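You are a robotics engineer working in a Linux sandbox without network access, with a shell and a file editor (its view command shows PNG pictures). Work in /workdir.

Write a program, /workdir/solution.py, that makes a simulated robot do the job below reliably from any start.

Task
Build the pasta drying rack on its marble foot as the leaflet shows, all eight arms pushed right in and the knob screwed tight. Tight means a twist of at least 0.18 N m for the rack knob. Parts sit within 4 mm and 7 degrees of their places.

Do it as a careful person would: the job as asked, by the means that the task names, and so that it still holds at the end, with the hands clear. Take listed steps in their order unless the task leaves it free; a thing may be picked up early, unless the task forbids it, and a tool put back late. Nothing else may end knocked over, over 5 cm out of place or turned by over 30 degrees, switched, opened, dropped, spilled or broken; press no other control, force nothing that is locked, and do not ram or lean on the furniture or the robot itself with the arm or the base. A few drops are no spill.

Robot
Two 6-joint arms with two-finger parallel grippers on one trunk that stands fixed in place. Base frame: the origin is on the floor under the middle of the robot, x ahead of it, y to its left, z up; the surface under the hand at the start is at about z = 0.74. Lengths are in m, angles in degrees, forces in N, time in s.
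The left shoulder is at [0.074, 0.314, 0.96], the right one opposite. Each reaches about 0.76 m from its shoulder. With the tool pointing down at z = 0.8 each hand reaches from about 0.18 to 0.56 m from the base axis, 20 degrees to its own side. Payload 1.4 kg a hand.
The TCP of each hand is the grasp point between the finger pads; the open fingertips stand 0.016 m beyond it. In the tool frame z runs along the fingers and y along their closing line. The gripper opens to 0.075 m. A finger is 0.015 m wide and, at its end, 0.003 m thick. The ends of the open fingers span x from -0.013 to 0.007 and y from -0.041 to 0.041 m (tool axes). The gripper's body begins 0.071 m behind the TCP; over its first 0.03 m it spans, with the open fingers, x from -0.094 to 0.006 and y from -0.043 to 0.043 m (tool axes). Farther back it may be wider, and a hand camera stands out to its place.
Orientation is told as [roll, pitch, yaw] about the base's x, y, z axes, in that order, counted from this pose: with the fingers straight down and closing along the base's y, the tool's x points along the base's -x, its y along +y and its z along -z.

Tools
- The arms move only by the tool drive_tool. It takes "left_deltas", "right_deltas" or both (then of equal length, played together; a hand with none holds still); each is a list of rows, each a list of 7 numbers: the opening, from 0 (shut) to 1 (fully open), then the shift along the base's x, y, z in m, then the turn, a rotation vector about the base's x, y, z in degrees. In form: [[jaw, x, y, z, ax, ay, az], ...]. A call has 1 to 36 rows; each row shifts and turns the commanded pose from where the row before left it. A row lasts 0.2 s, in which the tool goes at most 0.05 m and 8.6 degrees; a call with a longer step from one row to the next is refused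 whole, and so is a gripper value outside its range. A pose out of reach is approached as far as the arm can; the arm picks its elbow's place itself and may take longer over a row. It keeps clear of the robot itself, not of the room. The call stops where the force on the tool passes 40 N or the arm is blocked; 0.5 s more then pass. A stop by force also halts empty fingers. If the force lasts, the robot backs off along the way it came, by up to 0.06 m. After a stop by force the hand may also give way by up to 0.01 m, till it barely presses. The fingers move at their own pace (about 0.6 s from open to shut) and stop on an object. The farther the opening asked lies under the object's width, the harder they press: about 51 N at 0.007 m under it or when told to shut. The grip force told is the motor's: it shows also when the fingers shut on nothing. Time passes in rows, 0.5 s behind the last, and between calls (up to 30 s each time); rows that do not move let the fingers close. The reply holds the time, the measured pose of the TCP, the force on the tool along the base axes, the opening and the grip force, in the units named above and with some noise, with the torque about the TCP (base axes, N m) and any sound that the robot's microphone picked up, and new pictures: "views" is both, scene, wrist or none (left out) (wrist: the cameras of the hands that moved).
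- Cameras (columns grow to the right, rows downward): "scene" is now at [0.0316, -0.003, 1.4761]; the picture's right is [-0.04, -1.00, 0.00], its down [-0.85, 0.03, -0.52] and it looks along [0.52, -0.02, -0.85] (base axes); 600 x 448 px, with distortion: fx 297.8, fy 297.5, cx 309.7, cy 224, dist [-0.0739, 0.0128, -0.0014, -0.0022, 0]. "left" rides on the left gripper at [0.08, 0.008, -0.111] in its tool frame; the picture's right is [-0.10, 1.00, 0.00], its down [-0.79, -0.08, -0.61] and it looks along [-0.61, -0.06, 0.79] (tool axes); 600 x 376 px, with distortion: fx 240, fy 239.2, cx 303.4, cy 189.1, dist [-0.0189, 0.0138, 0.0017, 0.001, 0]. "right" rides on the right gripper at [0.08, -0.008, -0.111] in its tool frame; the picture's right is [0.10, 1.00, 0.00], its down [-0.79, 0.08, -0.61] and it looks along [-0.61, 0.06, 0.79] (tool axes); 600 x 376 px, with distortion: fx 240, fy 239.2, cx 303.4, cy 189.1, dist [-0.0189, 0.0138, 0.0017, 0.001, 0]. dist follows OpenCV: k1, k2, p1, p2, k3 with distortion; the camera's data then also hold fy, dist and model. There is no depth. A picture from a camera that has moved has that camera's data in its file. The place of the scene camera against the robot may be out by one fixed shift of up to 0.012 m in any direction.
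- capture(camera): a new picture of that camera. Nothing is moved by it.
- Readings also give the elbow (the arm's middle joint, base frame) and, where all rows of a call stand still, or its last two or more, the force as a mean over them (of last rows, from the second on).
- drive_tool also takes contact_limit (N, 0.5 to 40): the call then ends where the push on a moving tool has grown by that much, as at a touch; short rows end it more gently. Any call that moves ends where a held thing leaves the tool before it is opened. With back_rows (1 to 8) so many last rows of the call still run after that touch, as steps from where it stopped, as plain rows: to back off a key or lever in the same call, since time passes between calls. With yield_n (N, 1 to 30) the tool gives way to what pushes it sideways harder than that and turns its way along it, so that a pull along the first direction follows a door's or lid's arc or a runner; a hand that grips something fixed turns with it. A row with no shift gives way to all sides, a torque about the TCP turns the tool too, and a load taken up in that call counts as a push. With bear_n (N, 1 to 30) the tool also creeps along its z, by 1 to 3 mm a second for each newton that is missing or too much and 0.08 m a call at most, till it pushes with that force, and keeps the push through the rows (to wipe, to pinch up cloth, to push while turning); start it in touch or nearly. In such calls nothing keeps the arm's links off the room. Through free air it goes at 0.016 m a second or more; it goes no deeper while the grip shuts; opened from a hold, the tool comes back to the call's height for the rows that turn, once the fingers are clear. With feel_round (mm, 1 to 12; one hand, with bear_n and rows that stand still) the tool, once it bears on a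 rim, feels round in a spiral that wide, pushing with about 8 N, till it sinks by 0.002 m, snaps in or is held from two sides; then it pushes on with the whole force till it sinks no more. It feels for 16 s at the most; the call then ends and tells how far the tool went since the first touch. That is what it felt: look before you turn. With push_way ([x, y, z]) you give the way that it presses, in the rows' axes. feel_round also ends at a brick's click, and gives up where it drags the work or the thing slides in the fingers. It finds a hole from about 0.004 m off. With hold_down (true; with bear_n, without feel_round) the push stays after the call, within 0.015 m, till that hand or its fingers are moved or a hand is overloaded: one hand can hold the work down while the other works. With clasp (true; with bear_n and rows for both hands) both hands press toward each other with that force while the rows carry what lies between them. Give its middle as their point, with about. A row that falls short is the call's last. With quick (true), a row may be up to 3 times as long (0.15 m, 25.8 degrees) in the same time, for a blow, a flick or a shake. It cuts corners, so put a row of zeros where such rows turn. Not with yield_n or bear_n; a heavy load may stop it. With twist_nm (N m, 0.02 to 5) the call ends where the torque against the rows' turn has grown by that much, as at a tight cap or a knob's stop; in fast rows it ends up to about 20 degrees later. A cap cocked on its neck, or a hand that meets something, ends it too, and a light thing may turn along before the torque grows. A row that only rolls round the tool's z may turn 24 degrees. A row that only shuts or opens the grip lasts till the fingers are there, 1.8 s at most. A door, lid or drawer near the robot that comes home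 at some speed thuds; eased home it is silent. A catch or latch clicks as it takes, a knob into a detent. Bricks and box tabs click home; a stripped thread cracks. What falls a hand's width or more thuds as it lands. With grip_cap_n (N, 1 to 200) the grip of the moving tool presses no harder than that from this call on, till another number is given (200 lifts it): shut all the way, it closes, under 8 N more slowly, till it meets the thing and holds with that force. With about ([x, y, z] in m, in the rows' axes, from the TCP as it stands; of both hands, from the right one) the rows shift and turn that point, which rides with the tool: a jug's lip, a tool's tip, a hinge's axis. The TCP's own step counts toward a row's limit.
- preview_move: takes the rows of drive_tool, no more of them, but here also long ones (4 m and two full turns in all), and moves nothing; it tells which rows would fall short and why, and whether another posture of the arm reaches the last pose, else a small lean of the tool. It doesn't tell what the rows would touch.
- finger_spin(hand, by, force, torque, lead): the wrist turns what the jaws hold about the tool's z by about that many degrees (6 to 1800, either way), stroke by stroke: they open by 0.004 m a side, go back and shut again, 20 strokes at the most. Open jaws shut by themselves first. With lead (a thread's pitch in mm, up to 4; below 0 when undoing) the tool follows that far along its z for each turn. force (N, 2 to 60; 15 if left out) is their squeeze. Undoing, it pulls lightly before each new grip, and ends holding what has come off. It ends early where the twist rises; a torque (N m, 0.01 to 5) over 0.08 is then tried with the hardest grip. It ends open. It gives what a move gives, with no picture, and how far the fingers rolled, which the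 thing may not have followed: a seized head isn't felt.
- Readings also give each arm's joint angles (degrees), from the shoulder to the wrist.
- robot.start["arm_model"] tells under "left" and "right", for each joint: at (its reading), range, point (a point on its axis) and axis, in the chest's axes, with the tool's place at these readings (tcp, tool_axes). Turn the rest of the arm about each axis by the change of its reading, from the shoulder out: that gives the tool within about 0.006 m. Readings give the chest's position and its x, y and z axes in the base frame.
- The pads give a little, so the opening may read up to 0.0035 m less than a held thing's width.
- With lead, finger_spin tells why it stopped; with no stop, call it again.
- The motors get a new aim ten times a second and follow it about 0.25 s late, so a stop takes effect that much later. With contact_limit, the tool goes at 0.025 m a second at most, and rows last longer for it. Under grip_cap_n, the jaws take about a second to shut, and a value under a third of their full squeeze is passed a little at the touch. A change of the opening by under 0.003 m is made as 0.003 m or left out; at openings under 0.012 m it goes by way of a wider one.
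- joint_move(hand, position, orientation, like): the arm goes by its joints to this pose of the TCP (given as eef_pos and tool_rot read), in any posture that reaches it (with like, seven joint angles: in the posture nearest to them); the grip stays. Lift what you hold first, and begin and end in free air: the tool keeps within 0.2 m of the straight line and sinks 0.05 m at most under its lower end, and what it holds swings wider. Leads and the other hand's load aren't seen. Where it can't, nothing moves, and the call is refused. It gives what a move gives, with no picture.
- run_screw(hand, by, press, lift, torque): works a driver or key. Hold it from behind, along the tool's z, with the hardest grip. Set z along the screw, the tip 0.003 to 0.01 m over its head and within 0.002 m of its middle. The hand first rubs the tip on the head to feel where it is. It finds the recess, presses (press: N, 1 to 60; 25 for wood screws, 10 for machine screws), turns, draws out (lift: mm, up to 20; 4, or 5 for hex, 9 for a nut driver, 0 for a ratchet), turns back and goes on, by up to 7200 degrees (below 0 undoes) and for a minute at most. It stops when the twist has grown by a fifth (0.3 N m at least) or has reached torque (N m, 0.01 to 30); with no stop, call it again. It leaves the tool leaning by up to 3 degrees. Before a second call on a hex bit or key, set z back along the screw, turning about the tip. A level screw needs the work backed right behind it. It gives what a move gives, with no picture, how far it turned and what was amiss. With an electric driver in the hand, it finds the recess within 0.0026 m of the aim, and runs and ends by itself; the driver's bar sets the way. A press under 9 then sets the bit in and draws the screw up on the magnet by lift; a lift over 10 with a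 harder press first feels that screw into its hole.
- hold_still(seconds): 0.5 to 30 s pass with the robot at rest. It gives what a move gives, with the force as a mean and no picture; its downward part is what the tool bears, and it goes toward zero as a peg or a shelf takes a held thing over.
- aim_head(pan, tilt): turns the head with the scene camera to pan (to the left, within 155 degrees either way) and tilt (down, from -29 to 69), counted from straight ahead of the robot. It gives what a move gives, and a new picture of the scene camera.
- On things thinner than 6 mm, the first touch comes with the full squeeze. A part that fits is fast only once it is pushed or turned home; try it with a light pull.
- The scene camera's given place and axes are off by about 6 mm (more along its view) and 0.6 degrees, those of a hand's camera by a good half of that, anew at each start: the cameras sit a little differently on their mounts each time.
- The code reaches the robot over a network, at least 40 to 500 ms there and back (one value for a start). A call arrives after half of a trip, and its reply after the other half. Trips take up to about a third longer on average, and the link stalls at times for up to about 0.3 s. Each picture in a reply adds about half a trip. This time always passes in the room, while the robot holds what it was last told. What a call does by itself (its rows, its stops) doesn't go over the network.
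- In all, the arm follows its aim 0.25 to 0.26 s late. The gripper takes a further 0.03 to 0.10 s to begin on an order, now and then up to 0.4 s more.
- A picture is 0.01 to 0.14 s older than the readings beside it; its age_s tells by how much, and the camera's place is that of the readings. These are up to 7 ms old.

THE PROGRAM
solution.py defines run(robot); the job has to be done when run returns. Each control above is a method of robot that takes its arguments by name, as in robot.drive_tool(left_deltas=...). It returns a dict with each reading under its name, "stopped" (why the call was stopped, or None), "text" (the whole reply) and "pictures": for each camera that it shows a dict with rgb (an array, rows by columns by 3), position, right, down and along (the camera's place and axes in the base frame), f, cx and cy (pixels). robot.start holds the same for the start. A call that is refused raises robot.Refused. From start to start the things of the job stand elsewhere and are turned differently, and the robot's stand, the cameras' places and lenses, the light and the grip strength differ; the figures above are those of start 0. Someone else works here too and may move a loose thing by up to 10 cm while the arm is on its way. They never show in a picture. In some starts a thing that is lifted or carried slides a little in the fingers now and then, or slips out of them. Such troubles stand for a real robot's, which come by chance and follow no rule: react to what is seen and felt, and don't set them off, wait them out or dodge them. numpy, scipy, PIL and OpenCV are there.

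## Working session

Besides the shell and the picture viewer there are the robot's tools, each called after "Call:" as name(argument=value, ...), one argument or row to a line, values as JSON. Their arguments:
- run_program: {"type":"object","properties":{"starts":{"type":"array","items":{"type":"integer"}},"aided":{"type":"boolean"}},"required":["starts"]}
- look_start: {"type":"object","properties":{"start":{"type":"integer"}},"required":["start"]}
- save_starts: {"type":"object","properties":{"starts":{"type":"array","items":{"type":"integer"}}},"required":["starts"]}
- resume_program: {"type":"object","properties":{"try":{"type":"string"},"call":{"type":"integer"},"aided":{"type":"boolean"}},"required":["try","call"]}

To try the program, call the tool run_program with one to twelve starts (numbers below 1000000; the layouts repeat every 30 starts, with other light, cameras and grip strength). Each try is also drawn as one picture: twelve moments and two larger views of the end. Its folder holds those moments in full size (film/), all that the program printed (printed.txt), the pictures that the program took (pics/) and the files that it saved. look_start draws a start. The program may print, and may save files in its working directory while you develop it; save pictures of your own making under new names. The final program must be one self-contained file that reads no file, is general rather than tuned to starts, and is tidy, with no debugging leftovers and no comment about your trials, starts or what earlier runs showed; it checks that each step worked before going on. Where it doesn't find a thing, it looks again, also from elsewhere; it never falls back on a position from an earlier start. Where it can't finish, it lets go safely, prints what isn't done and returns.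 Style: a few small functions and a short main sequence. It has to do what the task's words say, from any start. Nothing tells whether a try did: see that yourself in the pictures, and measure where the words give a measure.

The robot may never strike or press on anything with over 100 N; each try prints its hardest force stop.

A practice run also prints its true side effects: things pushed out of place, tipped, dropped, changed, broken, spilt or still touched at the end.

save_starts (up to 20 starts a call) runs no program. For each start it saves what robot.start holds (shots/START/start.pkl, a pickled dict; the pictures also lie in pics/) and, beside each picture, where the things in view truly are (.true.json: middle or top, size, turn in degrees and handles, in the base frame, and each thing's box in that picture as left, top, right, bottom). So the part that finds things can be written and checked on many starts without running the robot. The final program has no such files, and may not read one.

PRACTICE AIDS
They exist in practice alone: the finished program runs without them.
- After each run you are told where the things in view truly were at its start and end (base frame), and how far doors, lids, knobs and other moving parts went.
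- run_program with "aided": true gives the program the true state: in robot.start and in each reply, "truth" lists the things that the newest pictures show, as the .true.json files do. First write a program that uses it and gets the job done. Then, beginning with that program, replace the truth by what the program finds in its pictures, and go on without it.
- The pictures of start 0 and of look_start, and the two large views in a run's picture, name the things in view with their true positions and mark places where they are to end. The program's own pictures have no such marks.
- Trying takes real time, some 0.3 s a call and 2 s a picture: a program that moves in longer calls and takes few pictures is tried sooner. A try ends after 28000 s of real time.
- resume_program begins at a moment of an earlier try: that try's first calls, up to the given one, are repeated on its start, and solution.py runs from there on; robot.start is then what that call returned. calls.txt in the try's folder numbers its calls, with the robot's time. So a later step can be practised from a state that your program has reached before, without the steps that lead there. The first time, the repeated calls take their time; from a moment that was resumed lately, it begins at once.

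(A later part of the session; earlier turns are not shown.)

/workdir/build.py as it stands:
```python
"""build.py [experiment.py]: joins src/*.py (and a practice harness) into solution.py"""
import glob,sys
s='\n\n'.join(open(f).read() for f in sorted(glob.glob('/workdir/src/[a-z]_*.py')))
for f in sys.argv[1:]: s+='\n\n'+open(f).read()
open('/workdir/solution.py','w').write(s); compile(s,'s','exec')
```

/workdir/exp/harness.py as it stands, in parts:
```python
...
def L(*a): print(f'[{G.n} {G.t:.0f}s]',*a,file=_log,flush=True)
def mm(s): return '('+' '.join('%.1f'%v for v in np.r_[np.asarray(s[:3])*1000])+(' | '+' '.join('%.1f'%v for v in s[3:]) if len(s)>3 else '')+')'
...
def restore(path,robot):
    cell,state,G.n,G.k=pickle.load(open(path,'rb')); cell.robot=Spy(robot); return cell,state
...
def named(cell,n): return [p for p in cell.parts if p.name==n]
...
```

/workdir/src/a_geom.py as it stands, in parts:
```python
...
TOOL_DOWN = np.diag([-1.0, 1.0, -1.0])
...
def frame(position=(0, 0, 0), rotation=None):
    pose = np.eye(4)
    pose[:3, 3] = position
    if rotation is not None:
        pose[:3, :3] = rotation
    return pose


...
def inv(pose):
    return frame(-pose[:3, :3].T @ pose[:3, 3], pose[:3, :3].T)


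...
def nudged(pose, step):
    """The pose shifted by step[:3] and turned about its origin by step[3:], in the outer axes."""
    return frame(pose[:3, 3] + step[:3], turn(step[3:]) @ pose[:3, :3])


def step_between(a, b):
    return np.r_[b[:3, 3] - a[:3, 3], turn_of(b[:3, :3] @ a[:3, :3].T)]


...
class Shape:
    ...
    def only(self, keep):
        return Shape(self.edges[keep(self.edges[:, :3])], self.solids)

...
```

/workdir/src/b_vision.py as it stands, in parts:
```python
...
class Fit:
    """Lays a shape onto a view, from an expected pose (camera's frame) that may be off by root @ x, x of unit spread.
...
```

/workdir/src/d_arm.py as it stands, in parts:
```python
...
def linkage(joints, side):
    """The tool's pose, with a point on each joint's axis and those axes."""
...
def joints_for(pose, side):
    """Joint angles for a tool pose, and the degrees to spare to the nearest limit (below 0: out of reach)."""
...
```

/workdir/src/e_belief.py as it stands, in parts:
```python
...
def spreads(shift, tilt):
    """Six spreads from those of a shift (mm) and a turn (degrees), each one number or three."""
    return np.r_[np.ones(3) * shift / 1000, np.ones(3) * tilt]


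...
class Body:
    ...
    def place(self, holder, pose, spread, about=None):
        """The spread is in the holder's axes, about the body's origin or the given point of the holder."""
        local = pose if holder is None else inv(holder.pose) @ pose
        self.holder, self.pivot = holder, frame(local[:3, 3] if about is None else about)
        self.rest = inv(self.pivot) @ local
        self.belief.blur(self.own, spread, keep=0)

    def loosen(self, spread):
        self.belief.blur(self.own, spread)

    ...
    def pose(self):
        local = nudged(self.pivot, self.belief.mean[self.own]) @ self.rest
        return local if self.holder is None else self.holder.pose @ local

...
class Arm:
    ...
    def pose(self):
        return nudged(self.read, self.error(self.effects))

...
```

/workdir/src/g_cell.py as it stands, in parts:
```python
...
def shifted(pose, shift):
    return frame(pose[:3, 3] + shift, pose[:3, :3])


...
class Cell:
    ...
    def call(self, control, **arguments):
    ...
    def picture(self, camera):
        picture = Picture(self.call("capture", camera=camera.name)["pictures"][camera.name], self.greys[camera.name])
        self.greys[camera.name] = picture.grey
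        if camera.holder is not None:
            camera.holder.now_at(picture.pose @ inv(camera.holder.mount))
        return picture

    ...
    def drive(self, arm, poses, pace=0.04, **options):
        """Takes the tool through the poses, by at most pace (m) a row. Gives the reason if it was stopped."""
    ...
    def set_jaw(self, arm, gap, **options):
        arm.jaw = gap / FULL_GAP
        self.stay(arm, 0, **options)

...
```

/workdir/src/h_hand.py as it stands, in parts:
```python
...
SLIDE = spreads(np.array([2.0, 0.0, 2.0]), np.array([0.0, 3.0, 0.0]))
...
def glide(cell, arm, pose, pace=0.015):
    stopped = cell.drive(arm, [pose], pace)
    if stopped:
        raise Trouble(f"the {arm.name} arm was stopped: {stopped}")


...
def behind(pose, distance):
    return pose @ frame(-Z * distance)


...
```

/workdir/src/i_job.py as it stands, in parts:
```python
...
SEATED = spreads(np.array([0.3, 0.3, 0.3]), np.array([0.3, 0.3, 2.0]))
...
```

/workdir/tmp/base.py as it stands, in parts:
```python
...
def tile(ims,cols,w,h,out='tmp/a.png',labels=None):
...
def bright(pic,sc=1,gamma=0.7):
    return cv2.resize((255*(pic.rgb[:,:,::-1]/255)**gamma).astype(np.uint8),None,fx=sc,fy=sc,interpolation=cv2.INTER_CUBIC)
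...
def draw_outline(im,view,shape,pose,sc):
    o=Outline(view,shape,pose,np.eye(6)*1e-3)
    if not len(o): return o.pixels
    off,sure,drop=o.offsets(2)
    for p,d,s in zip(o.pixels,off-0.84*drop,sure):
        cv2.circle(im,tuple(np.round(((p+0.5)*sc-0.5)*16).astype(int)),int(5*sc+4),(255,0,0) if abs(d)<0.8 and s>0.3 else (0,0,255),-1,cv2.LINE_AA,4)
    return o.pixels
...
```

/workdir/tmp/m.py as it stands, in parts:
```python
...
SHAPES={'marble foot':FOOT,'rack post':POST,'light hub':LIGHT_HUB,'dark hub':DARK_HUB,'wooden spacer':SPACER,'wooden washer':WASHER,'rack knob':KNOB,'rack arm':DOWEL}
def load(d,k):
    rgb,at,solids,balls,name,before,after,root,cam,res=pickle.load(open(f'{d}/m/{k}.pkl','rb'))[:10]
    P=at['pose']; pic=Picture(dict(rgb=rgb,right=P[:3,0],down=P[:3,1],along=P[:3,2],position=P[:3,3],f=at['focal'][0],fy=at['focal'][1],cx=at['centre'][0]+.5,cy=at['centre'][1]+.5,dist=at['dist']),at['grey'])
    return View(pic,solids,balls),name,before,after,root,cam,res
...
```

```bash
cd /workdir; cut -c1-220 runs/016_start146/log.txt
```

```text
[115 258s]     L 30r (-46.0 352.4 -254.5 | 19.9 37.9 -53.6) -> (326.2 308.2 833.4) F[-0.85, -0.75, 1.25] T[0.03, 0.01, 0.01] gap 0.0263    
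[116 258s] #81 left sees rack arm: True q0.99 n91 |x|0.8 step (-2.0 0.1 0.1 | -0.4 0.3 -0.2) est-true (1.4 3.5 -0.0) yaw -90.0 tilt 11
[117 260s]     L 5r (-2.0 -26.8 -31.8 | -0.7 0.3 -0.3) -> (323.4 281.1 802.2) F[-0.34, 0.43, 1.82] T[0.0, 0.03, -0.02] gap 0.0263    
[118 260s] #82 left sees rack arm: True q0.97 n91 |x|0.8 step (-0.2 -0.4 0.5 | -0.1 -0.1 -0.1) est-true (1.3 3.4 0.0) yaw -90.0 tilt 11
[119 263s]     L 5r (0.7 -23.0 -29.0 | 0.1 0.2 -0.3) -> (324.4 257.9 773.6) F[-0.36, 0.62, 1.86] T[0.01, -0.02, 0.02] gap 0.0263    
[120 264s]     L 3r (0.1 -0.3 -3.4 | -0.0 -0.1 0.4) -> (324.1 258.4 770.1) F[0.02, 0.23, 1.94] T[0.01, -0.01, 0.01] gap 0.0263    
[121 265s]     L 1r (0.0 0.0 0.0 | 0.0 0.0 0.0) -> (323.7 258.0 769.6) F[-0.55, 0.16, 0.79] T[-0.01, 0.02, 0.02] gap 0.0108    
[122 268s]     L 9r (0.2 18.7 63.4 | 0.1 -0.1 0.1) -> (323.7 276.3 832.5) F[0.23, -0.6, -2.02] T[0.0, -0.08, 0.02] gap 0.0108    
[123 268s] #83 left sees rack arm: True q0.84 n55 |x|1.2 step (0.1 -0.1 1.9 | 0.3 -0.0 -0.2) est-true (2.0 5.4 1.4) yaw -90.0 tilt 11
[123 268s] turn by 47.513025582644076
[124 272s]     R 13r (-37.7 21.2 35.0 | -3.3 -4.2 -44.0) -> (431.1 -121.9 1056.0) F[0.77, -0.22, -0.01] T[0.0, -0.01, 0.01] gap 0.04    
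[125 272s] #84 right sees rack post: True q0.87 n149 |x|0.5 step (-0.6 0.5 0.4 | 0.0 0.0 -0.0) est-true (4.3 2.2 0.3) yaw -67.0 tilt 0
[126 274s]     R 5r (29.0 14.2 -27.5 | -0.1 -0.1 -0.7) -> (459.5 -108.0 1028.1) F[-3.46, -1.7, -1.72] T[-0.03, 0.0, 0.0] gap 0.04    
[127 274s] #85 right sees rack post: True q0.90 n153 |x|0.7 step (-0.3 -0.8 0.2 | 0.0 0.0 0.0) est-true (4.3 2.2 0.3) yaw -67.0 tilt 0
[128 277s]     R 5r (26.3 11.2 -22.9 | 0.1 -0.3 -0.2) -> (486.1 -96.0 1005.4) F[-4.85, -2.43, -2.35] T[0.0, 0.01, 0.03] gap 0.04    
[129 278s]     R 3r (2.0 0.2 -2.3 | -0.1 0.1 0.4) -> (488.4 -95.9 1003.7) F[-3.02, -0.72, -0.37] T[-0.02, 0.02, -0.03] gap 0.04    
[130 279s]     R 1r (0.0 0.0 0.0 | 0.0 0.0 0.0) -> (489.0 -95.5 1003.1) F[2.21, 1.54, 1.19] T[0.01, 0.14, 0.04] gap 0.0134    
[131 282s]     R 10r (-1.6 -0.7 3.7 | 3.1 0.6 47.3) -> (491.8 -99.5 1006.8) F[-4.52, 0.36, -0.52] T[0.23, -0.15, -0.62] gap 0.0135    
[132 282s] #86 right sees rack post: True q0.74 n129 |x|1.7 step (4.2 -3.4 0.1 | 0.1 -0.2 -4.9) est-true (1.4 4.8 -0.7) yaw -24.0 tilt 0
[132 282s] #87 right sees light hub: True q0.89 n204 |x|2.0 step (-0.9 -0.5 0.9 | -0.2 0.1 0.6) est-true (1.9 4.2 0.1) yaw 66.0 tilt 0
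[132 282s] #88 right sees marble foot: None q0.00 n0 |x|0.0 step (0.0 0.0 0.0 | 0.0 0.0 0.0) est-true (1.3 5.6 0.4) yaw -27.0 tilt 0
[133 289s]     L 27r (9.9 -303.7 153.4 | 8.2 -11.6 62.0) -> (332.4 -27.2 985.4) F[0.64, -1.25, -0.52] T[0.04, 0.03, -0.03] gap 0.0108    
[134 289s] #89 left sees rack post: True q0.94 n67 |x|1.2 step (2.2 -1.2 1.9 | -0.4 -0.1 0.1) est-true (1.7 4.7 -0.5) yaw -24.0 tilt 0
[134 289s] #90 left sees light hub: True q0.70 n15 |x|0.6 step (-0.5 0.5 0.8 | 0.0 -0.0 -0.0) est-true (2.3 4.5 0.3) yaw 66.0 tilt 0
[134 289s] #91 left sees marble foot: True q0.75 n256 |x|2.1 step (-0.9 0.2 -0.3 | 0.0 -0.1 -3.7) est-true (1.3 5.5 0.4) yaw -27.0 tilt 0
[134 289s] #92 left sees rack arm: True q0.92 n56 |x|0.3 step (-0.2 0.1 0.0 | -0.0 -0.0 0.1) est-true (3.5 2.6 0.2) yaw -24.0 tilt 11
[135 289s] #93 right sees rack post: True q0.73 n124 |x|0.4 step (0.2 -0.1 0.1 | -0.0 -0.0 0.0) est-true (1.5 4.8 -0.2) yaw -24.0 tilt 0
[135 289s] #94 right sees light hub: True q0.89 n203 |x|0.9 step (-0.3 -0.2 0.2 | 0.0 0.0 0.0) est-true (2.2 4.5 0.7) yaw 66.0 tilt 0
[135 289s] #95 right sees rack arm: True q0.94 n78 |x|1.8 step (-3.0 1.1 1.0 | 0.1 0.0 -0.0) est-true (1.2 3.3 1.3) yaw -24.0 tilt 11
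[136 292s]     L 6r (28.5 -11.3 -37.3 | -0.5 -0.4 -0.3) -> (361.8 -37.4 950.1) F[-0.76, 0.7, 0.91] T[0.03, 0.02, 0.03] gap 0.0108    
[137 294s]     L 3r (-0.8 -0.5 -2.0 | 0.1 0.0 -0.2) -> (360.8 -38.3 948.6) F[-0.12, 0.34, 1.9] T[0.01, 0.01, 0.05] gap 0.0108    
[138 295s]     L 3r (-0.1 0.1 -0.7 | 0.0 -0.0 -0.1) -> (361.3 -38.5 946.8) F[-0.6, 0.72, 1.08] T[-0.02, 0.06, 0.05] gap 0.0108    
[139 295s] #96 left sees rack post: True q0.91 n62 |x|0.3 step (-0.0 -0.1 -0.0 | 0.1 -0.0 0.0) est-true (2.0 4.3 -0.2) yaw -24.0 tilt 0
[139 295s] #97 left sees light hub: True q0.74 n29 |x|0.6 step (0.1 0.3 0.1 | -0.1 -0.0 -0.1) est-true (2.8 4.2 0.7) yaw 66.0 tilt 0
[139 295s] #98 left sees rack arm: True q0.92 n57 |x|0.5 step (0.2 -0.1 -0.1 | -0.0 0.0 0.0) est-true (1.5 3.4 0.9) yaw -24.0 tilt 11
[140 295s] #99 right sees rack post: True q0.71 n118 |x|0.6 step (0.2 -0.1 0.1 | -0.0 -0.0 0.0) est-true (2.0 4.2 -0.2) yaw -24.0 tilt 0
[140 295s] #100 right sees light hub: True q0.88 n204 |x|0.6 step (-0.2 -0.1 0.0 | 0.0 0.0 0.0) est-true (2.8 4.1 0.8) yaw 66.0 tilt 0
[140 295s] #101 right sees rack arm: True q0.95 n79 |x|0.2 step (-0.2 0.1 0.0 | -0.0 -0.0 0.0) est-true (1.3 3.4 0.9) yaw -24.0 tilt 11
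[140 295s] line up (-0.8 -0.1 1.1 | -0.0 -0.1 0.1)
[141 298s]     L 3r (-0.8 -0.1 1.0 | -0.0 -0.1 0.1) -> (360.3 -39.0 946.8) F[2.77, -2.81, -0.1] T[0.01, 0.02, -0.02] gap 0.0108    
[142 299s]     L 3r (0.3 0.7 0.3 | -0.0 0.1 0.1) -> (360.3 -37.8 947.1) F[2.6, -3.53, 0.72] T[0.02, 0.03, -0.01] gap 0.0108    
[143 299s] #102 left sees rack post: True q0.87 n61 |x|1.7 step (-0.2 -0.9 0.0 | 0.0 -0.0 -0.0) est-true (2.0 4.1 -0.2) yaw -24.0 tilt 0
[143 299s] #103 left sees light hub: True q0.67 n32 |x|0.9 step (-0.2 -0.2 0.3 | 0.0 0.0 0.1) est-true (2.8 4.0 0.8) yaw 66.0 tilt 0
[143 299s] #104 left sees rack arm: True q0.93 n55 |x|0.3 step (0.1 -0.0 -0.1 | -0.0 -0.0 0.0) est-true (1.4 3.5 1.1) yaw -24.0 tilt 11
[144 299s] #105 right sees rack post: True q0.77 n119 |x|0.8 step (0.2 -0.1 0.3 | -0.0 -0.0 0.0) est-true (2.0 4.0 -0.2) yaw -24.0 tilt 0
[144 299s] #106 right sees light hub: True q0.89 n203 |x|0.7 step (-0.1 -0.1 -0.1 | 0.0 0.0 0.0) est-true (2.7 3.9 0.7) yaw 66.0 tilt 0
[144 299s] #107 right sees rack arm: True q0.94 n83 |x|0.4 step (0.1 -0.1 -0.1 | 0.0 0.0 0.0) est-true (1.4 3.4 1.0) yaw -24.0 tilt 11
[144 299s] line up (-0.0 -1.2 1.0 | -0.1 0.2 0.0)
[145 302s]     L 3r (-0.0 -1.2 1.1 | -0.1 0.2 0.0) -> (360.9 -38.8 948.5) F[-0.88, 1.57, -2.05] T[-0.01, -0.03, 0.02] gap 0.0108    
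[146 303s]     L 3r (-0.5 0.1 -0.6 | 0.2 0.1 0.1) -> (360.2 -39.3 948.8) F[-0.34, 0.18, -0.24] T[-0.01, -0.04, -0.03] gap 0.0108    
[147 305s]     L 3r (0.0 0.3 -0.6 | 0.1 -0.1 0.1) -> (360.3 -39.5 948.1) F[-2.02, 3.46, -1.06] T[0.0, -0.02, -0.01] gap 0.0108    
[148 306s]     L 3r (-0.0 0.4 -0.2 | -0.2 -0.0 -0.1) -> (360.2 -37.9 945.9) F[1.83, -3.55, 0.55] T[0.03, 0.0, -0.01] gap 0.0108    
[149 306s] #108 left sees rack post: True q0.81 n60 |x|0.9 step (0.4 0.6 0.1 | 0.0 -0.0 0.0) est-true (2.0 4.1 -0.2) yaw -24.0 tilt 0
[149 306s] #109 left sees light hub: True q0.77 n34 |x|0.9 step (0.1 0.3 0.4 | -0.0 -0.0 -0.0) est-true (2.8 4.0 0.8) yaw 66.0 tilt 0
[149 306s] #110 left sees rack arm: True q0.92 n55 |x|0.3 step (0.1 -0.0 -0.1 | -0.0 -0.0 0.0) est-true (2.1 3.8 0.5) yaw -24.0 tilt 11
[150 306s] #111 right sees rack post: True q0.84 n121 |x|0.9 step (0.1 -0.1 0.4 | -0.0 -0.0 0.0) est-true (2.0 4.1 -0.1) yaw -24.0 tilt 0
[150 306s] #112 right sees light hub: True q0.89 n204 |x|0.8 step (-0.2 -0.1 -0.2 | 0.0 0.0 0.0) est-true (2.7 4.0 0.7) yaw 66.0 tilt 0
[150 306s] #113 right sees rack arm: True q0.97 n82 |x|0.3 step (-0.2 0.1 -0.1 | -0.0 0.0 -0.0) est-true (2.0 3.8 0.4) yaw -24.0 tilt 11
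[150 306s] line up (0.5 -0.7 2.6 | -0.1 -0.2 -0.1)
[151 308s]     L 3r (0.5 -0.6 2.5 | -0.1 -0.2 -0.1) -> (360.5 -39.3 949.0) F[0.08, 0.51, -2.39] T[-0.03, 0.01, 0.0] gap 0.0108    
[152 310s]     L 3r (0.0 0.8 -0.7 | 0.0 0.1 -0.0) -> (360.3 -38.6 948.2) F[1.01, -0.94, -1.22] T[-0.02, 0.05, 0.02] gap 0.0108    
[153 310s] #114 left sees rack post: True q0.93 n62 |x|1.4 step (-0.4 -0.6 -0.1 | 0.1 -0.0 -0.0) est-true (1.9 3.9 -0.1) yaw -24.0 tilt 0
[153 310s] #115 left sees light hub: True q0.61 n33 |x|0.3 step (-0.1 -0.1 -0.0 | 0.0 -0.0 -0.0) est-true (2.7 3.9 0.7) yaw 66.0 tilt 0
[153 310s] #116 left sees rack arm: True q0.93 n56 |x|0.3 step (0.1 -0.0 -0.1 | -0.0 0.0 0.0) est-true (1.4 2.8 0.5) yaw -24.0 tilt 11
[154 310s] #117 right sees rack post: True q0.83 n122 |x|0.7 step (0.1 -0.1 0.2 | -0.0 -0.0 0.0) est-true (2.0 3.9 -0.1) yaw -24.0 tilt 0
[154 310s] #118 right sees light hub: True q0.86 n203 |x|0.8 step (-0.1 -0.1 -0.2 | 0.0 0.0 0.0) est-true (2.7 3.9 0.6) yaw 66.0 tilt 0
[154 310s] #119 right sees rack arm: True q0.96 n81 |x|0.7 step (0.0 0.2 0.2 | 0.0 -0.0 -0.0) est-true (1.4 2.9 0.7) yaw -24.0 tilt 11
[154 310s] line up (-0.0 -0.9 0.3 | -0.0 0.1 -0.1)
[154 310s] === checkpoint aim call 154
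[155 313s]     L 5r (4.6 -2.0 0.0 | -0.0 -0.0 -0.0) -> (365.3 -40.6 949.4) F[-3.45, 3.61, -1.64] T[-0.02, -0.01, 0.0] gap 0.0108    
[156 313s] #120 right sees light hub: True q0.88 n206 |x|0.3 step (0.2 -0.1 -0.1 | 0.0 0.0 0.0) est-true (2.9 3.8 0.5) yaw 65.0 tilt 0
[156 313s] #121 right sees rack arm: True q0.95 n77 |x|0.7 step (-0.1 -0.1 -0.8 | -0.0 -0.0 0.0) est-true (2.4 4.3 0.0) yaw -24.0 tilt 11
[156 313s] to go (19.9 -0.5 -1.0 | 0.2 0.3 -0.2)
[157 315s]     L 5r (4.6 -2.0 0.0 | -0.0 -0.0 -0.0) -> (368.6 -41.3 948.7) F[-3.57, 3.98, -1.75] T[0.0, 0.0, 0.0] gap 0.0108    
[158 315s] #122 right sees light hub: True q0.90 n202 |x|0.7 step (0.6 -0.0 0.0 | 0.1 0.2 -0.0) est-true (2.6 4.8 0.6) yaw 66.0 tilt 0
[158 315s] #123 right sees rack arm: True q0.91 n81 |x|0.5 step (-0.6 0.1 -0.0 | 0.0 0.1 0.0) est-true (2.2 3.7 0.1) yaw -24.0 tilt 11
[158 315s] to go (17.7 -0.8 0.3 | -0.0 0.1 -0.2)
[159 318s]     L 5r (4.6 -2.0 0.0 | -0.0 -0.0 -0.0) -> (373.6 -44.4 948.4) F[-3.94, 4.46, -1.84] T[-0.01, 0.04, 0.05] gap 0.0108    
[160 318s] #124 right sees light hub: True q0.89 n205 |x|0.5 step (-0.6 0.2 0.0 | -0.0 -0.1 0.0) est-true (3.1 4.0 0.6) yaw 66.0 tilt 0
[160 318s] #125 right sees rack arm: True q0.96 n82 |x|0.5 step (-0.5 0.2 0.3 | -0.0 -0.1 0.0) est-true (1.7 3.8 0.0) yaw -24.0 tilt 11
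[160 318s] to go (11.9 0.0 0.1 | 0.0 0.2 -0.2)
[161 320s]     L 5r (4.6 -2.0 0.0 | -0.0 -0.0 -0.0) -> (378.0 -46.1 949.4) F[-3.97, 3.98, -1.76] T[-0.02, -0.01, 0.03] gap 0.0108    
[162 320s] #126 right sees light hub: True q0.69 n203 |x|0.6 step (0.3 -0.1 0.1 | 0.1 0.2 -0.1) est-true (2.5 3.9 -0.3) yaw 66.0 tilt 2
[162 320s] #127 right sees rack arm: True q0.96 n79 |x|0.7 step (-0.7 0.1 -0.4 | 0.0 0.1 0.0) est-true (1.5 4.3 0.7) yaw -24.0 tilt 11
[162 320s] to go (8.2 0.2 -0.1 | 0.1 0.3 -0.3)
[163 323s]     L 5r (4.6 -2.0 -0.0 | -0.0 -0.0 -0.0) -> (381.5 -48.8 949.0) F[-3.09, 3.64, -1.68] T[-0.03, -0.01, 0.08] gap 0.0108    
[164 323s] #128 right sees light hub: True q0.83 n203 |x|0.7 step (-0.0 -0.2 0.0 | 0.1 0.2 0.2) est-true (2.6 4.7 0.7) yaw 66.0 tilt 1
[164 323s] #129 right sees rack arm: True q0.85 n77 |x|0.6 step (-0.5 0.2 0.4 | -0.0 -0.0 -0.0) est-true (0.6 4.8 0.6) yaw -24.0 tilt 11
[164 323s] to go (4.6 0.8 0.2 | 0.2 0.6 -0.1)
[165 325s]     L 5r (4.6 -2.0 -0.0 | -0.0 -0.0 -0.0) -> (383.1 -48.1 948.8) F[-7.77, 5.91, 0.82] T[-0.11, -0.24, 0.06] gap 0.0108    
[166 325s] #130 right sees light hub: True q0.86 n209 |x|1.1 step (0.4 -0.8 -0.2 | 0.1 -0.1 0.1) est-true (2.8 4.0 0.5) yaw 66.0 tilt 0
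[166 325s] #131 right sees rack arm: True q0.98 n76 |x|0.1 step (-0.2 0.1 -0.1 | 0.0 0.0 -0.0) est-true (1.0 5.5 0.0) yaw -24.0 tilt 11
[166 325s] to go (4.1 -1.1 0.6 | -0.3 -0.3 0.1)
[167 327s]     L 5r (4.6 -2.0 -0.0 | -0.0 -0.0 -0.0) -> (384.2 -47.9 946.9) F[-9.3, 6.36, 1.95] T[-0.14, -0.34, 0.09] gap 0.0108    
[168 327s] #132 right sees light hub: True q0.90 n205 |x|0.7 step (0.2 -0.2 -0.0 | -0.0 -0.1 0.0) est-true (2.9 3.9 0.5) yaw 66.0 tilt 0
[168 327s] #133 right sees rack arm: True q0.92 n78 |x|1.6 step (-0.8 0.1 0.8 | -0.8 -1.8 0.0) est-true (1.2 5.8 -0.4) yaw -24.0 tilt 11
[168 327s] to go (4.1 -1.6 1.8 | -0.2 0.5 0.4)
[169 330s]     L 5r (4.6 -2.0 -0.0 | -0.0 -0.0 -0.0) -> (384.9 -47.8 945.4) F[-10.77, 6.51, 3.14] T[-0.09, -0.35, 0.1] gap 0.0108    
[170 330s] #134 right sees light hub: True q0.88 n202 |x|0.7 step (0.1 -0.1 0.0 | -0.0 -0.2 0.0) est-true (2.9 4.8 0.5) yaw 66.0 tilt 0
[170 330s] #135 right sees rack arm: True q0.99 n78 |x|1.8 step (-0.8 0.1 0.5 | -0.9 -2.0 0.0) est-true (0.2 6.1 0.3) yaw -25.0 tilt 11
[170 330s] to go (4.3 -1.8 3.0 | 0.0 1.5 0.5)
[171 330s] #136 left sees rack post: True q0.79 n56 |x|1.5 step (1.2 1.6 0.3 | 0.1 -0.1 0.1) est-true (3.5 4.5 0.9) yaw -24.0 tilt 0
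[171 330s] #137 left sees light hub: True q0.68 n30 |x|0.4 step (-0.2 -0.1 -0.1 | 0.0 -0.1 -0.0) est-true (3.2 5.2 0.6) yaw 66.0 tilt 0
[171 330s] #138 left sees rack arm: True q0.90 n54 |x|1.4 step (1.5 -0.7 0.3 | 0.1 0.3 0.1) est-true (1.8 4.5 0.1) yaw -25.0 tilt 11
```

```bash
cd /workdir; cat > tmp/stiff.py <<'E'
exec(open('/workdir/tmp/base.py').read())
from scipy.optimize import least_squares
def raw(d):
    f=open(d+'/raw.pkl','rb'); R=[]
    for _ in range(5000):
        try: R.append(pickle.load(f))
        except EOFError: break
    return R
def rp(o,h): return frame(o[h+'_eef_pos'],Rotation.from_euler('xyz',o[h+'_tool_rot'],degrees=True).as_matrix()@TOOL_DOWN)
def jac(pose,side):
    _,p,a=linkage(joints_for(pose,side)[0],side); return np.vstack([np.cross(a,pose[:3,3]-p).T,a.T])
if __name__=='__main__':
  R=raw(sys.argv[1])
  for h,side in(('left',1),('right',-1)):
    S=[(k[h+'_deltas'],o) for n,c,k,o in R if h+'_deltas' in k]
    def data(x):
        cmd=nudged(rp(S[0][1],h),x); D=[];T=[]
        for i,(rows,o) in enumerate(S):
            if i:
                for r in rows: cmd=nudged(cmd,np.array(r[1:]))
            p=rp(o,h); D.append(np.radians(joints_for(cmd,side)[0]-joints_for(p,side)[0]))
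            T.append(-jac(p,side).T@np.r_[o.get(h+'_mean force',o[h+'_contact_force']),o[h+'_torque']])
        return np.array(D),np.array(T)
    def res(x):
        D,T=data(x[:6]); return ((D*x[6:12]+x[12:]-T)*[1,1,1,2,3,5]).ravel().tolist()+list(x[:3]*10)+list(x[3:6]*.1)
    r=least_squares(res,np.r_[np.zeros(6),80,80,80,20,10,10,np.zeros(6)]); print(h,r.x, 'rms',np.reshape(r.fun[:-6],(-1,6)).std(0)/[1,1,1,2,3,5])
    D,T=data(r.x[:6])
    if h=='left': print(np.c_[np.degrees(D),T])
E
python3 tmp/stiff.py runs/016_start146; python3 tmp/m.py 016 -f 2 700 92 95 116 119 135 138
```

```text
left [  0.01   0.    -0.    -0.23  -5.41  -6.27 101.47  98.81 106.33  31.69   8.34  -2.77  -1.3   -2.89   1.65   0.03   0.08   0.43] rms [0.34 0.6  0.98 0.69 0.07 0.06]
[[ 0.72  1.58 -0.9  -0.1  -0.31  9.18  0.18  0.16 -0.19 -0.28  0.12  0.05]
 [ 0.71  1.83 -1.21  0.01 -0.11  9.19 -0.09  0.36  0.15 -0.13  0.04  0.02]
 [ 0.85  1.63 -0.91 -0.39 -0.14  8.87 -0.17  0.41  0.15 -0.07  0.03  0.02]
 [ 0.67  1.69 -1.05 -0.35 -0.18  8.73 -0.07  0.48  0.29 -0.01  0.1   0.  ]
 [ 0.75  1.6  -1.09 -0.28 -0.18  8.75 -0.04  0.07 -0.14 -0.15  0.03  0.05]
 [ 0.69  1.4  -0.82 -0.52 -0.04  8.81  0.13 -0.38 -0.23  0.15 -0.03 -0.05]
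 [ 0.93  1.46 -1.   -0.9  -0.29  9.1   0.16 -0.3   0.09  0.2   0.09  0.  ]
 [ 0.66  1.74 -1.08 -1.04 -0.31  9.11  0.02  0.35  0.02 -0.16 -0.03 -0.  ]
 [ 0.71  1.7  -0.88 -1.25 -0.34  9.3  -0.11  0.8   0.57  0.12 -0.09  0.03]
 [ 0.62  1.48 -0.8  -1.16 -0.12  9.05 -0.06  0.43  0.11 -0.11 -0.01  0.05]
 [ 0.76  1.47 -1.1  -0.73 -0.33  8.9  -0.08 -0.01  0.99  0.82  0.01  0.05]
 [ 0.81  1.64 -1.36 -0.56 -0.48  8.87  0.19  0.33  1.39  0.99  0.09  0.09]
 [ 0.67  1.88 -1.78  0.01 -0.27  8.67 -0.19 -0.88 -1.18 -0.58 -0.06 -0.04]
 [ 0.62  1.81 -1.41 -0.36  0.09  8.64  0.09 -0.07 -0.15 -0.07  0.02 -0.03]
 [ 0.85  1.46 -0.88 -0.88 -0.5   8.9  -0.34 -0.49 -1.41 -0.96 -0.14 -0.12]
 [ 0.67  1.54 -1.39 -0.51 -0.23  8.93  0.46  0.27  1.22  0.89  0.16  0.09]
 [ 0.8   1.46 -1.17 -0.65 -0.41  9.01 -0.18 -1.02 -0.93 -0.32  0.   -0.01]
 [ 0.83  1.45 -1.14 -0.72 -0.42  9.05 -0.08 -0.53 -0.09  0.15  0.04  0.06]
 [ 0.82  1.65 -1.29 -0.49 -0.56  9.11  0.07 -0.75 -1.87 -1.23  0.03 -0.08]
 [ 0.81  1.71 -1.36 -0.92 -0.51  9.17 -0.01 -0.83 -2.02 -1.35  0.   -0.1 ]
 [ 0.87  1.53 -1.25 -0.78 -0.59  9.19 -0.09 -0.91 -2.22 -1.51 -0.01 -0.06]
 [ 0.84  1.74 -1.39 -0.74 -0.58  9.22  0.08 -0.83 -2.05 -1.38  0.03 -0.07]
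 [ 1.03  1.74 -1.5  -0.7  -0.72  9.3  -0.17 -0.79 -1.8  -1.19 -0.07 -0.02]
 [ 1.    1.92 -1.4  -1.91 -0.48  9.25  0.74  0.5  -1.91 -1.76  0.09 -0.06]
 [ 1.04  1.96 -1.47 -2.9  -0.2   9.18  1.08  1.07 -1.77 -1.87  0.13 -0.04]
 [ 1.11  1.98 -1.4  -4.11  0.07  9.3   1.53  1.55 -1.67 -2.05  0.24 -0.03]]
right [  -0.01    0.01   -0.01    4.78    4.13   -5.33  -14.73  104.29 -310.69  152.39  -20.05   12.76    0.19    0.15    6.47   -1.95   -0.19   -1.93] rms [0.21 0.36 0.79 0.35 0.05 0.05]
```

View /workdir/tmp/a.png

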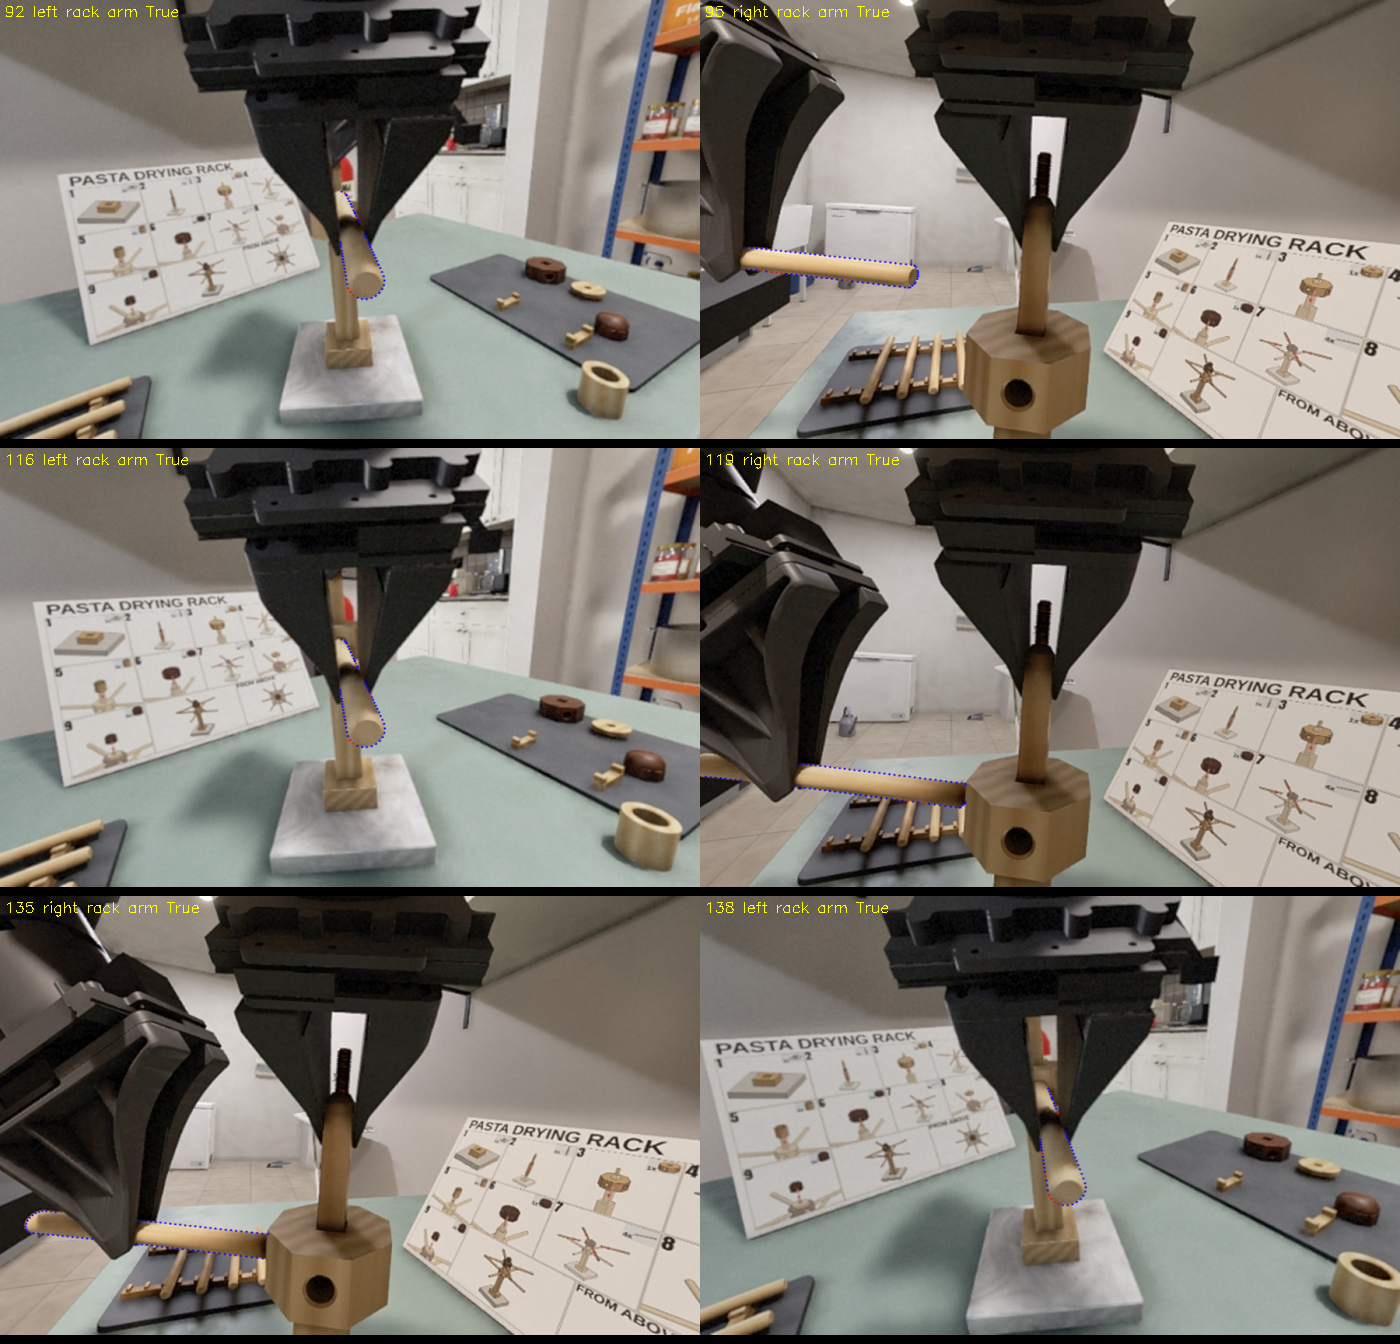

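```bash
cd /workdir; cat > exp/e7.py <<'E'
LIMIT=900
STIFF=np.array([80,80,80,10,10,10.])
def loaded(arm,read,force):
    q=joints_for(read,arm.side)[0]; _,p,a=linkage(q,arm.side)
    return linkage(q+np.degrees(np.cross(a,read[:3,3]-p)@force/STIFF),arm.side)[0]
def togo(d,goal):
    s=step_between(d.pose,goal); R=goal[:3,:3].T; return mm(np.r_[R@s[:3],R@s[3:]])
def main(robot):
    cell,(seat,)=restore('/workdir/runs/016_start146/cp_aim.pkl',robot)
    foot,post,hub=(named(cell,n)[0] for n in('marble foot','rack post','light hub')); R,Lf=cell.right,cell.left
    d=named(cell,'rack arm')[0]; way=(hub.pose@seat)[:3,0]; F=(hub.pose@seat)[:3,:3].T
    cell.drive(Lf,[shifted(Lf.pose,way*0.024)],0.003)
    def look():
        d.loosen(SLIDE/2); foot.loosen(spreads(.5,.3)); hub.loosen(SEATED)
        cell.look(R.camera,hub,d); L('to go',togo(d,hub.pose@seat))
    look()
    r0={a:a.read for a in cell.arms}; prev=0
    for f in (3,6,9,12,15,18,21,24,27,12,0):
        rows={}
        for a,share in((Lf,1),(R,-0.7)):
            P=[loaded(a,r0[a],way*share*k) for k in np.linspace(prev,f,6)]
            rows[a.name+'_deltas']=[[0,*step_between(u,v).tolist()] for u,v in zip(P,P[1:])]+[[0]*7]*2
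        o=cell.call('drive_tool',**rows); prev=f
        dev=[step_between(r0[a],a.read) for a in cell.arms]
        L('f',f,*[mm(np.r_[F@s[:3],F@s[3:]]) for s in dev],F@Lf.force,F@R.force)
        look()
        if o['stopped']: L(o['text']); break
    cell.set_jaw(Lf,0.03); glide(cell,Lf,behind(Lf.pose,0.05))
    d.place(hub,hub.pose@seat,spreads(3,2)); cell.look(R.camera,hub,d); cell.look(Lf.camera,hub,d); L('to go',togo(d,hub.pose@seat))
E
python3 build.py exp/harness.py exp/e7.py
```

```text
(no output)
```

Call:
resume_program(
  try="016_start146",
  call=154,
  aided=true,
)

```text
start 146: the program ran to its end; ended at 336 s after 18 calls; force stops 0; side effects: pasta post is still touched; picture: runs/017_start146/film.png
truly, at the start (base frame, m): marble foot middle [0.551, -0.082, 0.766], turned -103.0 degrees; rack post middle [0.452, -0.373, 0.772], turned -93.0 degrees; light hub middle [0.582, -0.46, 0.763], turned -93.0 degrees; rack arm middle [0.326, 0.23, 0.764], turned -90.0 degrees; rack arm middle [0.362, 0.23, 0.764], turned -90.0 degrees; rack arm middle [0.402, 0.23, 0.764], turned -90.0 degrees; rack arm middle [0.44, 0.23, 0.764], turned -90.0 degrees; dark hub middle [0.479, -0.519, 0.763], turned -93.0 degrees; rack arm middle [0.478, 0.23, 0.764], turned -90.0 degrees; rack arm middle [0.516, 0.23, 0.764], turned -90.0 degrees; rack arm middle [0.554, 0.231, 0.764], turned -90.0 degrees; rack arm middle [0.592, 0.231, 0.764], turned -90.0 degrees; wooden spacer middle [0.307, -0.292, 0.76], turned 154.0 degrees; wooden washer middle [0.405, -0.505, 0.76], turned 87.0 degrees; rack knob middle [0.345, -0.42, 0.763], turned -112.0 degrees; arm board middle [0.458, 0.23, 0.751], turned -90.0 degrees
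truly, at the end (base frame, m): marble foot middle [0.5, -0.093, 0.766], turned -23.0 degrees; rack post middle [0.496, -0.088, 0.907], turned -22.0 degrees; light hub middle [0.495, -0.087, 0.943], turned 67.0 degrees; rack arm middle [0.41, -0.05, 0.933], turned -24.0 degrees; rack arm middle [0.362, 0.23, 0.764], turned -90.0 degrees; rack arm middle [0.402, 0.23, 0.764], turned -90.0 degrees; rack arm middle [0.44, 0.23, 0.764], turned -90.0 degrees; dark hub middle [0.479, -0.52, 0.763], turned -93.0 degrees; rack arm middle [0.478, 0.23, 0.764], turned -90.0 degrees; rack arm middle [0.554, 0.231, 0.764], turned -90.0 degrees; rack arm middle [0.592, 0.231, 0.764], turned -90.0 degrees; wooden spacer middle [0.307, -0.292, 0.76], turned 154.0 degrees; wooden washer middle [0.405, -0.505, 0.76], turned 87.0 degrees; rack knob middle [0.345, -0.42, 0.763], turned -112.0 degrees; arm board middle [0.458, 0.23, 0.751], turned -90.0 degrees; leaflet middle [0.869, 0.035, 0.873], turned -82.0 degrees
```

```bash
cd /workdir; cut -c1-420 runs/017_start146/log.txt | sed 's/step (.*) est/est/'
```

```text
[155 314s]     L 11r (22.1 -9.7 0.1 | -0.0 -0.0 -0.0) -> (381.9 -48.0 949.0) F[-4.21, 4.47, -1.86] T[-0.04, -0.02, 0.0] gap 0.0108    
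[156 314s] #120 right sees light hub: True q0.88 n203 |x|1.2 est-true (2.6 4.7 0.7) yaw 66.0 tilt 1
[156 314s] #121 right sees rack arm: True q0.95 n76 |x|1.0 est-true (1.4 3.9 0.5) yaw -24.0 tilt 11
[156 314s] to go (3.0 -0.2 0.2 | -0.1 0.5 -0.1)
[157 317s]     L 7r (14.0 -6.6 10.4 | -2.4 -3.1 1.1) -> (383.8 -46.9 949.8) F[-6.9, 3.36, -1.29] T[-0.05, -0.08, 0.04] gap 0.0108 R 7r (-11.9 5.5 -1.8 | 0.8 2.7 1.0) -> (489.7 -98.2 1006.3) F[8.77, -2.79, 3.51] T[-0.03, 0.27, -0.48] gap 0.0135    
[157 317s] f 3 (1.3 1.8 0.8 | -0.2 0.3 -0.2) (-2.0 1.5 -0.6 | -0.1 -0.2 0.1) [-7.7  0.3 -1.3] [9.1 1.  3.5]
[158 317s] #122 right sees light hub: True q0.87 n207 |x|1.8 est-true (1.8 4.6 0.5) yaw 66.0 tilt 0
[158 317s] #123 right sees rack arm: True q0.91 n75 |x|1.2 est-true (3.1 3.8 -0.1) yaw -24.0 tilt 11
[158 317s] to go (-0.2 -1.7 -0.1 | 0.3 -0.7 0.2)
[159 320s]     L 7r (13.7 -5.9 11.3 | -2.4 -3.1 1.1) -> (384.8 -46.3 950.7) F[-7.07, 0.95, 0.09] T[0.02, -0.02, 0.03] gap 0.0108 R 7r (-11.9 5.2 -1.3 | 0.8 2.8 0.9) -> (488.6 -97.2 1005.9) F[7.83, -4.48, 2.92] T[-0.09, 0.25, -0.42] gap 0.0135    
[159 320s] f 6 (2.0 2.7 1.7 | -0.3 0.3 -0.1) (-3.4 2.0 -1.0 | -0.1 -0.2 0.3) [-6.9 -2.   0.1] [ 9.  -1.   2.9]
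[160 320s] #124 right sees light hub: True q0.90 n205 |x|1.6 est-true (0.5 5.7 0.3) yaw 66.0 tilt 1
[160 320s] #125 right sees rack arm: True q0.84 n74 |x|0.9 est-true (3.9 4.5 -0.3) yaw -25.0 tilt 11
[160 320s] to go (-2.4 -2.3 -0.4 | 0.4 -1.2 0.2)
[161 322s]     L 7r (13.3 -5.2 12.2 | -2.4 -3.1 1.2) -> (385.8 -45.1 952.1) F[-14.3, 6.53, -3.31] T[-0.07, 0.0, 0.0] gap 0.0108 R 7r (-12.0 5.0 -0.8 | 0.8 2.8 0.9) -> (486.4 -95.6 1005.4) F[10.41, -6.72, 3.59] T[-0.02, 0.35, -0.49] gap 0.0135    
[161 322s] f 9 (2.4 4.2 3.1 | -0.5 0.7 -0.1) (-6.1 2.6 -1.5 | -0.5 -0.1 0.5) [-15.7   0.2  -3.4] [12.2 -2.   3.6]
[162 322s] #126 right sees light hub: True q0.85 n204 |x|2.3 est-true (-1.5 5.7 -0.1) yaw 66.0 tilt 1
[162 322s] #127 right sees rack arm: True q0.85 n74 |x|1.4 est-true (4.7 4.7 -1.6) yaw -25.0 tilt 11
[162 322s] to go (-4.9 -3.7 -0.7 | 0.4 -2.2 0.2)
[163 325s]     L 7r (12.9 -4.5 13.1 | -2.4 -3.0 1.2) -> (387.0 -44.2 952.9) F[-17.11, 8.4, -1.14] T[-0.14, 0.05, -0.12] gap 0.0108 R 7r (-12.0 4.7 -0.4 | 0.8 2.8 0.8) -> (485.1 -93.3 1005.0) F[8.54, -8.39, 1.34] T[-0.05, 0.36, -0.38] gap 0.0135    
[163 325s] f 12 (3.1 5.5 3.9 | -0.7 0.8 0.2) (-8.2 4.2 -1.9 | -0.6 -0.5 0.9) [-19.    0.8  -1.2] [11.2 -4.3  1.4]
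[164 325s] #128 right sees light hub: True q0.84 n196 |x|1.8 est-true (-2.3 6.4 -1.4) yaw 66.0 tilt 1
[164 325s] #129 right sees rack arm: True q0.74 n73 |x|0.9 est-true (6.1 4.6 -1.8) yaw -25.0 tilt 12
[164 325s] to go (-7.2 -4.5 -0.8 | 0.2 -2.6 0.4)
[165 328s]     L 7r (12.4 -3.7 13.8 | -2.5 -3.0 1.3) -> (389.1 -42.7 953.6) F[-18.42, 6.8, -1.44] T[-0.03, 0.09, 0.01] gap 0.0108 R 7r (-11.9 4.4 0.1 | 0.7 2.8 0.8) -> (485.4 -90.8 1004.2) F[11.65, -7.99, 3.44] T[-0.11, 0.32, -0.57] gap 0.0135    
[165 328s] f 15 (4.5 7.7 4.6 | -0.7 0.6 0.5) (-8.9 6.6 -2.7 | -0.5 -0.9 1.5) [-19.6  -1.2  -1.5] [13.9 -2.6  3.5]
[166 328s] #130 right sees light hub: True q0.85 n195 |x|1.5 est-true (-4.1 6.3 -1.5) yaw 66.0 tilt 1
[166 328s] #131 right sees rack arm: True q0.67 n75 |x|1.3 est-true (7.0 4.3 -2.2) yaw -24.0 tilt 12
[166 328s] to go (-8.9 -5.8 -0.4 | -0.3 -2.6 0.7)
[167 331s]     L 7r (11.8 -2.9 14.5 | -2.5 -3.0 1.3) -> (385.2 -39.1 952.3) F[-20.95, 5.75, -2.19] T[0.02, 0.04, -0.08] gap 0.0108 R 7r (-11.9 4.2 0.6 | 0.7 2.8 0.7) -> (492.8 -89.1 1006.2) F[17.47, -9.08, 3.84] T[0.01, 0.16, -0.18] gap 0.0134   stopped in row 7 (left hand): the arm was blocked; the commanded pose is now the measured one 
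[167 331s] f 18 (-0.6 9.5 3.3 | -0.9 2.5 0.1) (-2.8 11.1 -0.7 | 0.1 -3.3 1.1) [-21.5  -3.1  -2.3] [19.6 -1.3  3.9]
[168 331s] #132 right sees light hub: False q0.17 n180 |x|1.6 est-true (-6.1 2.4 -1.4) yaw 67.0 tilt 2
[168 331s] #133 right sees rack arm: True q0.92 n69 |x|4.0 est-true (1.3 5.3 -0.6) yaw -24.0 tilt 12
[168 331s] to go (-3.1 -7.7 -3.0 | -0.1 -2.1 1.2)
[168 331s] time: 331.0
left_eef_pos: [0.3852, -0.0391, 0.9523]
left_tool_rot: [-5.0, -35.9, -19.9]
left_contact_force: [1.1, -2.0, 1.6]
left_mean force: [-20.95, 5.75, -2.19]
left_torque: [0.02, 0.04, -0.08]
left_finger_gap: 0.0108
left_finger_force: 56.8
left_joint angles: [48.2, 21.4, 0.0, 89.8, 34.3, 101.6, 23.1]
left_elbow: [0.1381, 0.213, 1.2059]
right_eef_pos: [0.4928, -0.0891, 1.0062]
right_tool_rot: [1.6, -48.2, 66.9]
right_contact_force: [-2.6, -0.1, -0.1]
right_mean force: [17.47, -9.08, 3.84]
right_torque: [0.01, 0.16, -0.18]
right_finger_gap: 0.0134
right_finger_force: 57.0
right_joint angles: [17.0, 23.2, 0.0, 78.7, 43.5, 54.0, -39.1]
right_elbow: [0.179, -0.2641, 1.2028]
left joints allow a turn about the tool's z of: [140.0, -90.0]
right joints allow a turn about the tool's z of: [160.0, -80.0]
chest position: [-0.0001, 0.0, 0.9599]
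chest axes: [[1.0, 0.0, 0.0], [0.0, 1.0, 0.0], [0.0, 0.0, 1.0]]
head pan, tilt: [-8.0, 56.1]
stops so far: 1
stopped in row 7 (left hand): the arm was blocked; the commanded pose is now the measured one
[169 333s]     L 1r (0.0 0.0 0.0 | 0.0 0.0 0.0) -> (388.9 -40.3 954.1) F[-0.42, -0.07, 0.28] T[0.05, 0.07, -0.07] gap 0.0298    
[170 335s]     L 6r (-27.7 12.5 39.7 | 0.0 0.1 0.0) -> (363.6 -28.7 993.6) F[2.01, -1.77, 0.04] T[-0.02, -0.02, -0.04] gap 0.0298    
[171 335s] #134 right sees light hub: False q0.18 n184 |x|1.1 est-true (-6.1 2.5 -1.3) yaw 67.0 tilt 5
[171 335s] #135 right sees rack arm: True q0.64 n87 |x|3.0 est-true (-5.1 -1.9 3.0) yaw -24.0 tilt 14
[172 335s] #136 left sees light hub: True q0.42 n93 |x|2.9 est-true (-4.9 4.4 -0.8) yaw 67.0 tilt 5
[172 335s] #137 left sees rack arm: True q0.89 n97 |x|2.5 est-true (-1.7 2.5 0.7) yaw -24.0 tilt 14
[172 335s] to go (-0.8 -1.1 7.6 | -0.2 6.5 0.2)
```

```bash
cd /workdir; cat > tmp/t1.py <<'E'
exec(open('/workdir/tmp/m.py').read().split("if __name__")[0])
ims=[];P={}
for k in (134,135,136,137):
    v,name,before,after,root,cam,res=load('runs/017_start146',k); v.solids=[]
    if name=='light hub':
        f=Fit(v,SHAPES[name],after,np.diag(spreads(6,3)))
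    else: f=Fit(v,SHAPES[name].only(lambda p:p[:,0]<0.055),after,np.diag(spreads(3,2)))
    print(k,name,f.quality,f.count); P[name]=v.picture.pose@f.pose
    im=bright(v.picture,2); draw_outline(im,v,SHAPES[name],f.pose,2); ims.append(im[::-1,::-1].copy())
    if name=='rack arm': T=inv(P['light hub'])@P['rack arm']; print(mm(T[:3,3]),T[:3,0])
tile(ims,2,750,470)
E
python3 tmp/t1.py
```

```text
134 light hub 0.7895672 218
135 rack arm 0.84957963 89
(-1.8 98.1 -1.9) [ 0.04 -1.    0.02]
136 light hub 0.7166672 124
137 rack arm 0.89619654 89
(2.8 91.4 -5.1) [-0.04 -1.    0.06]
```

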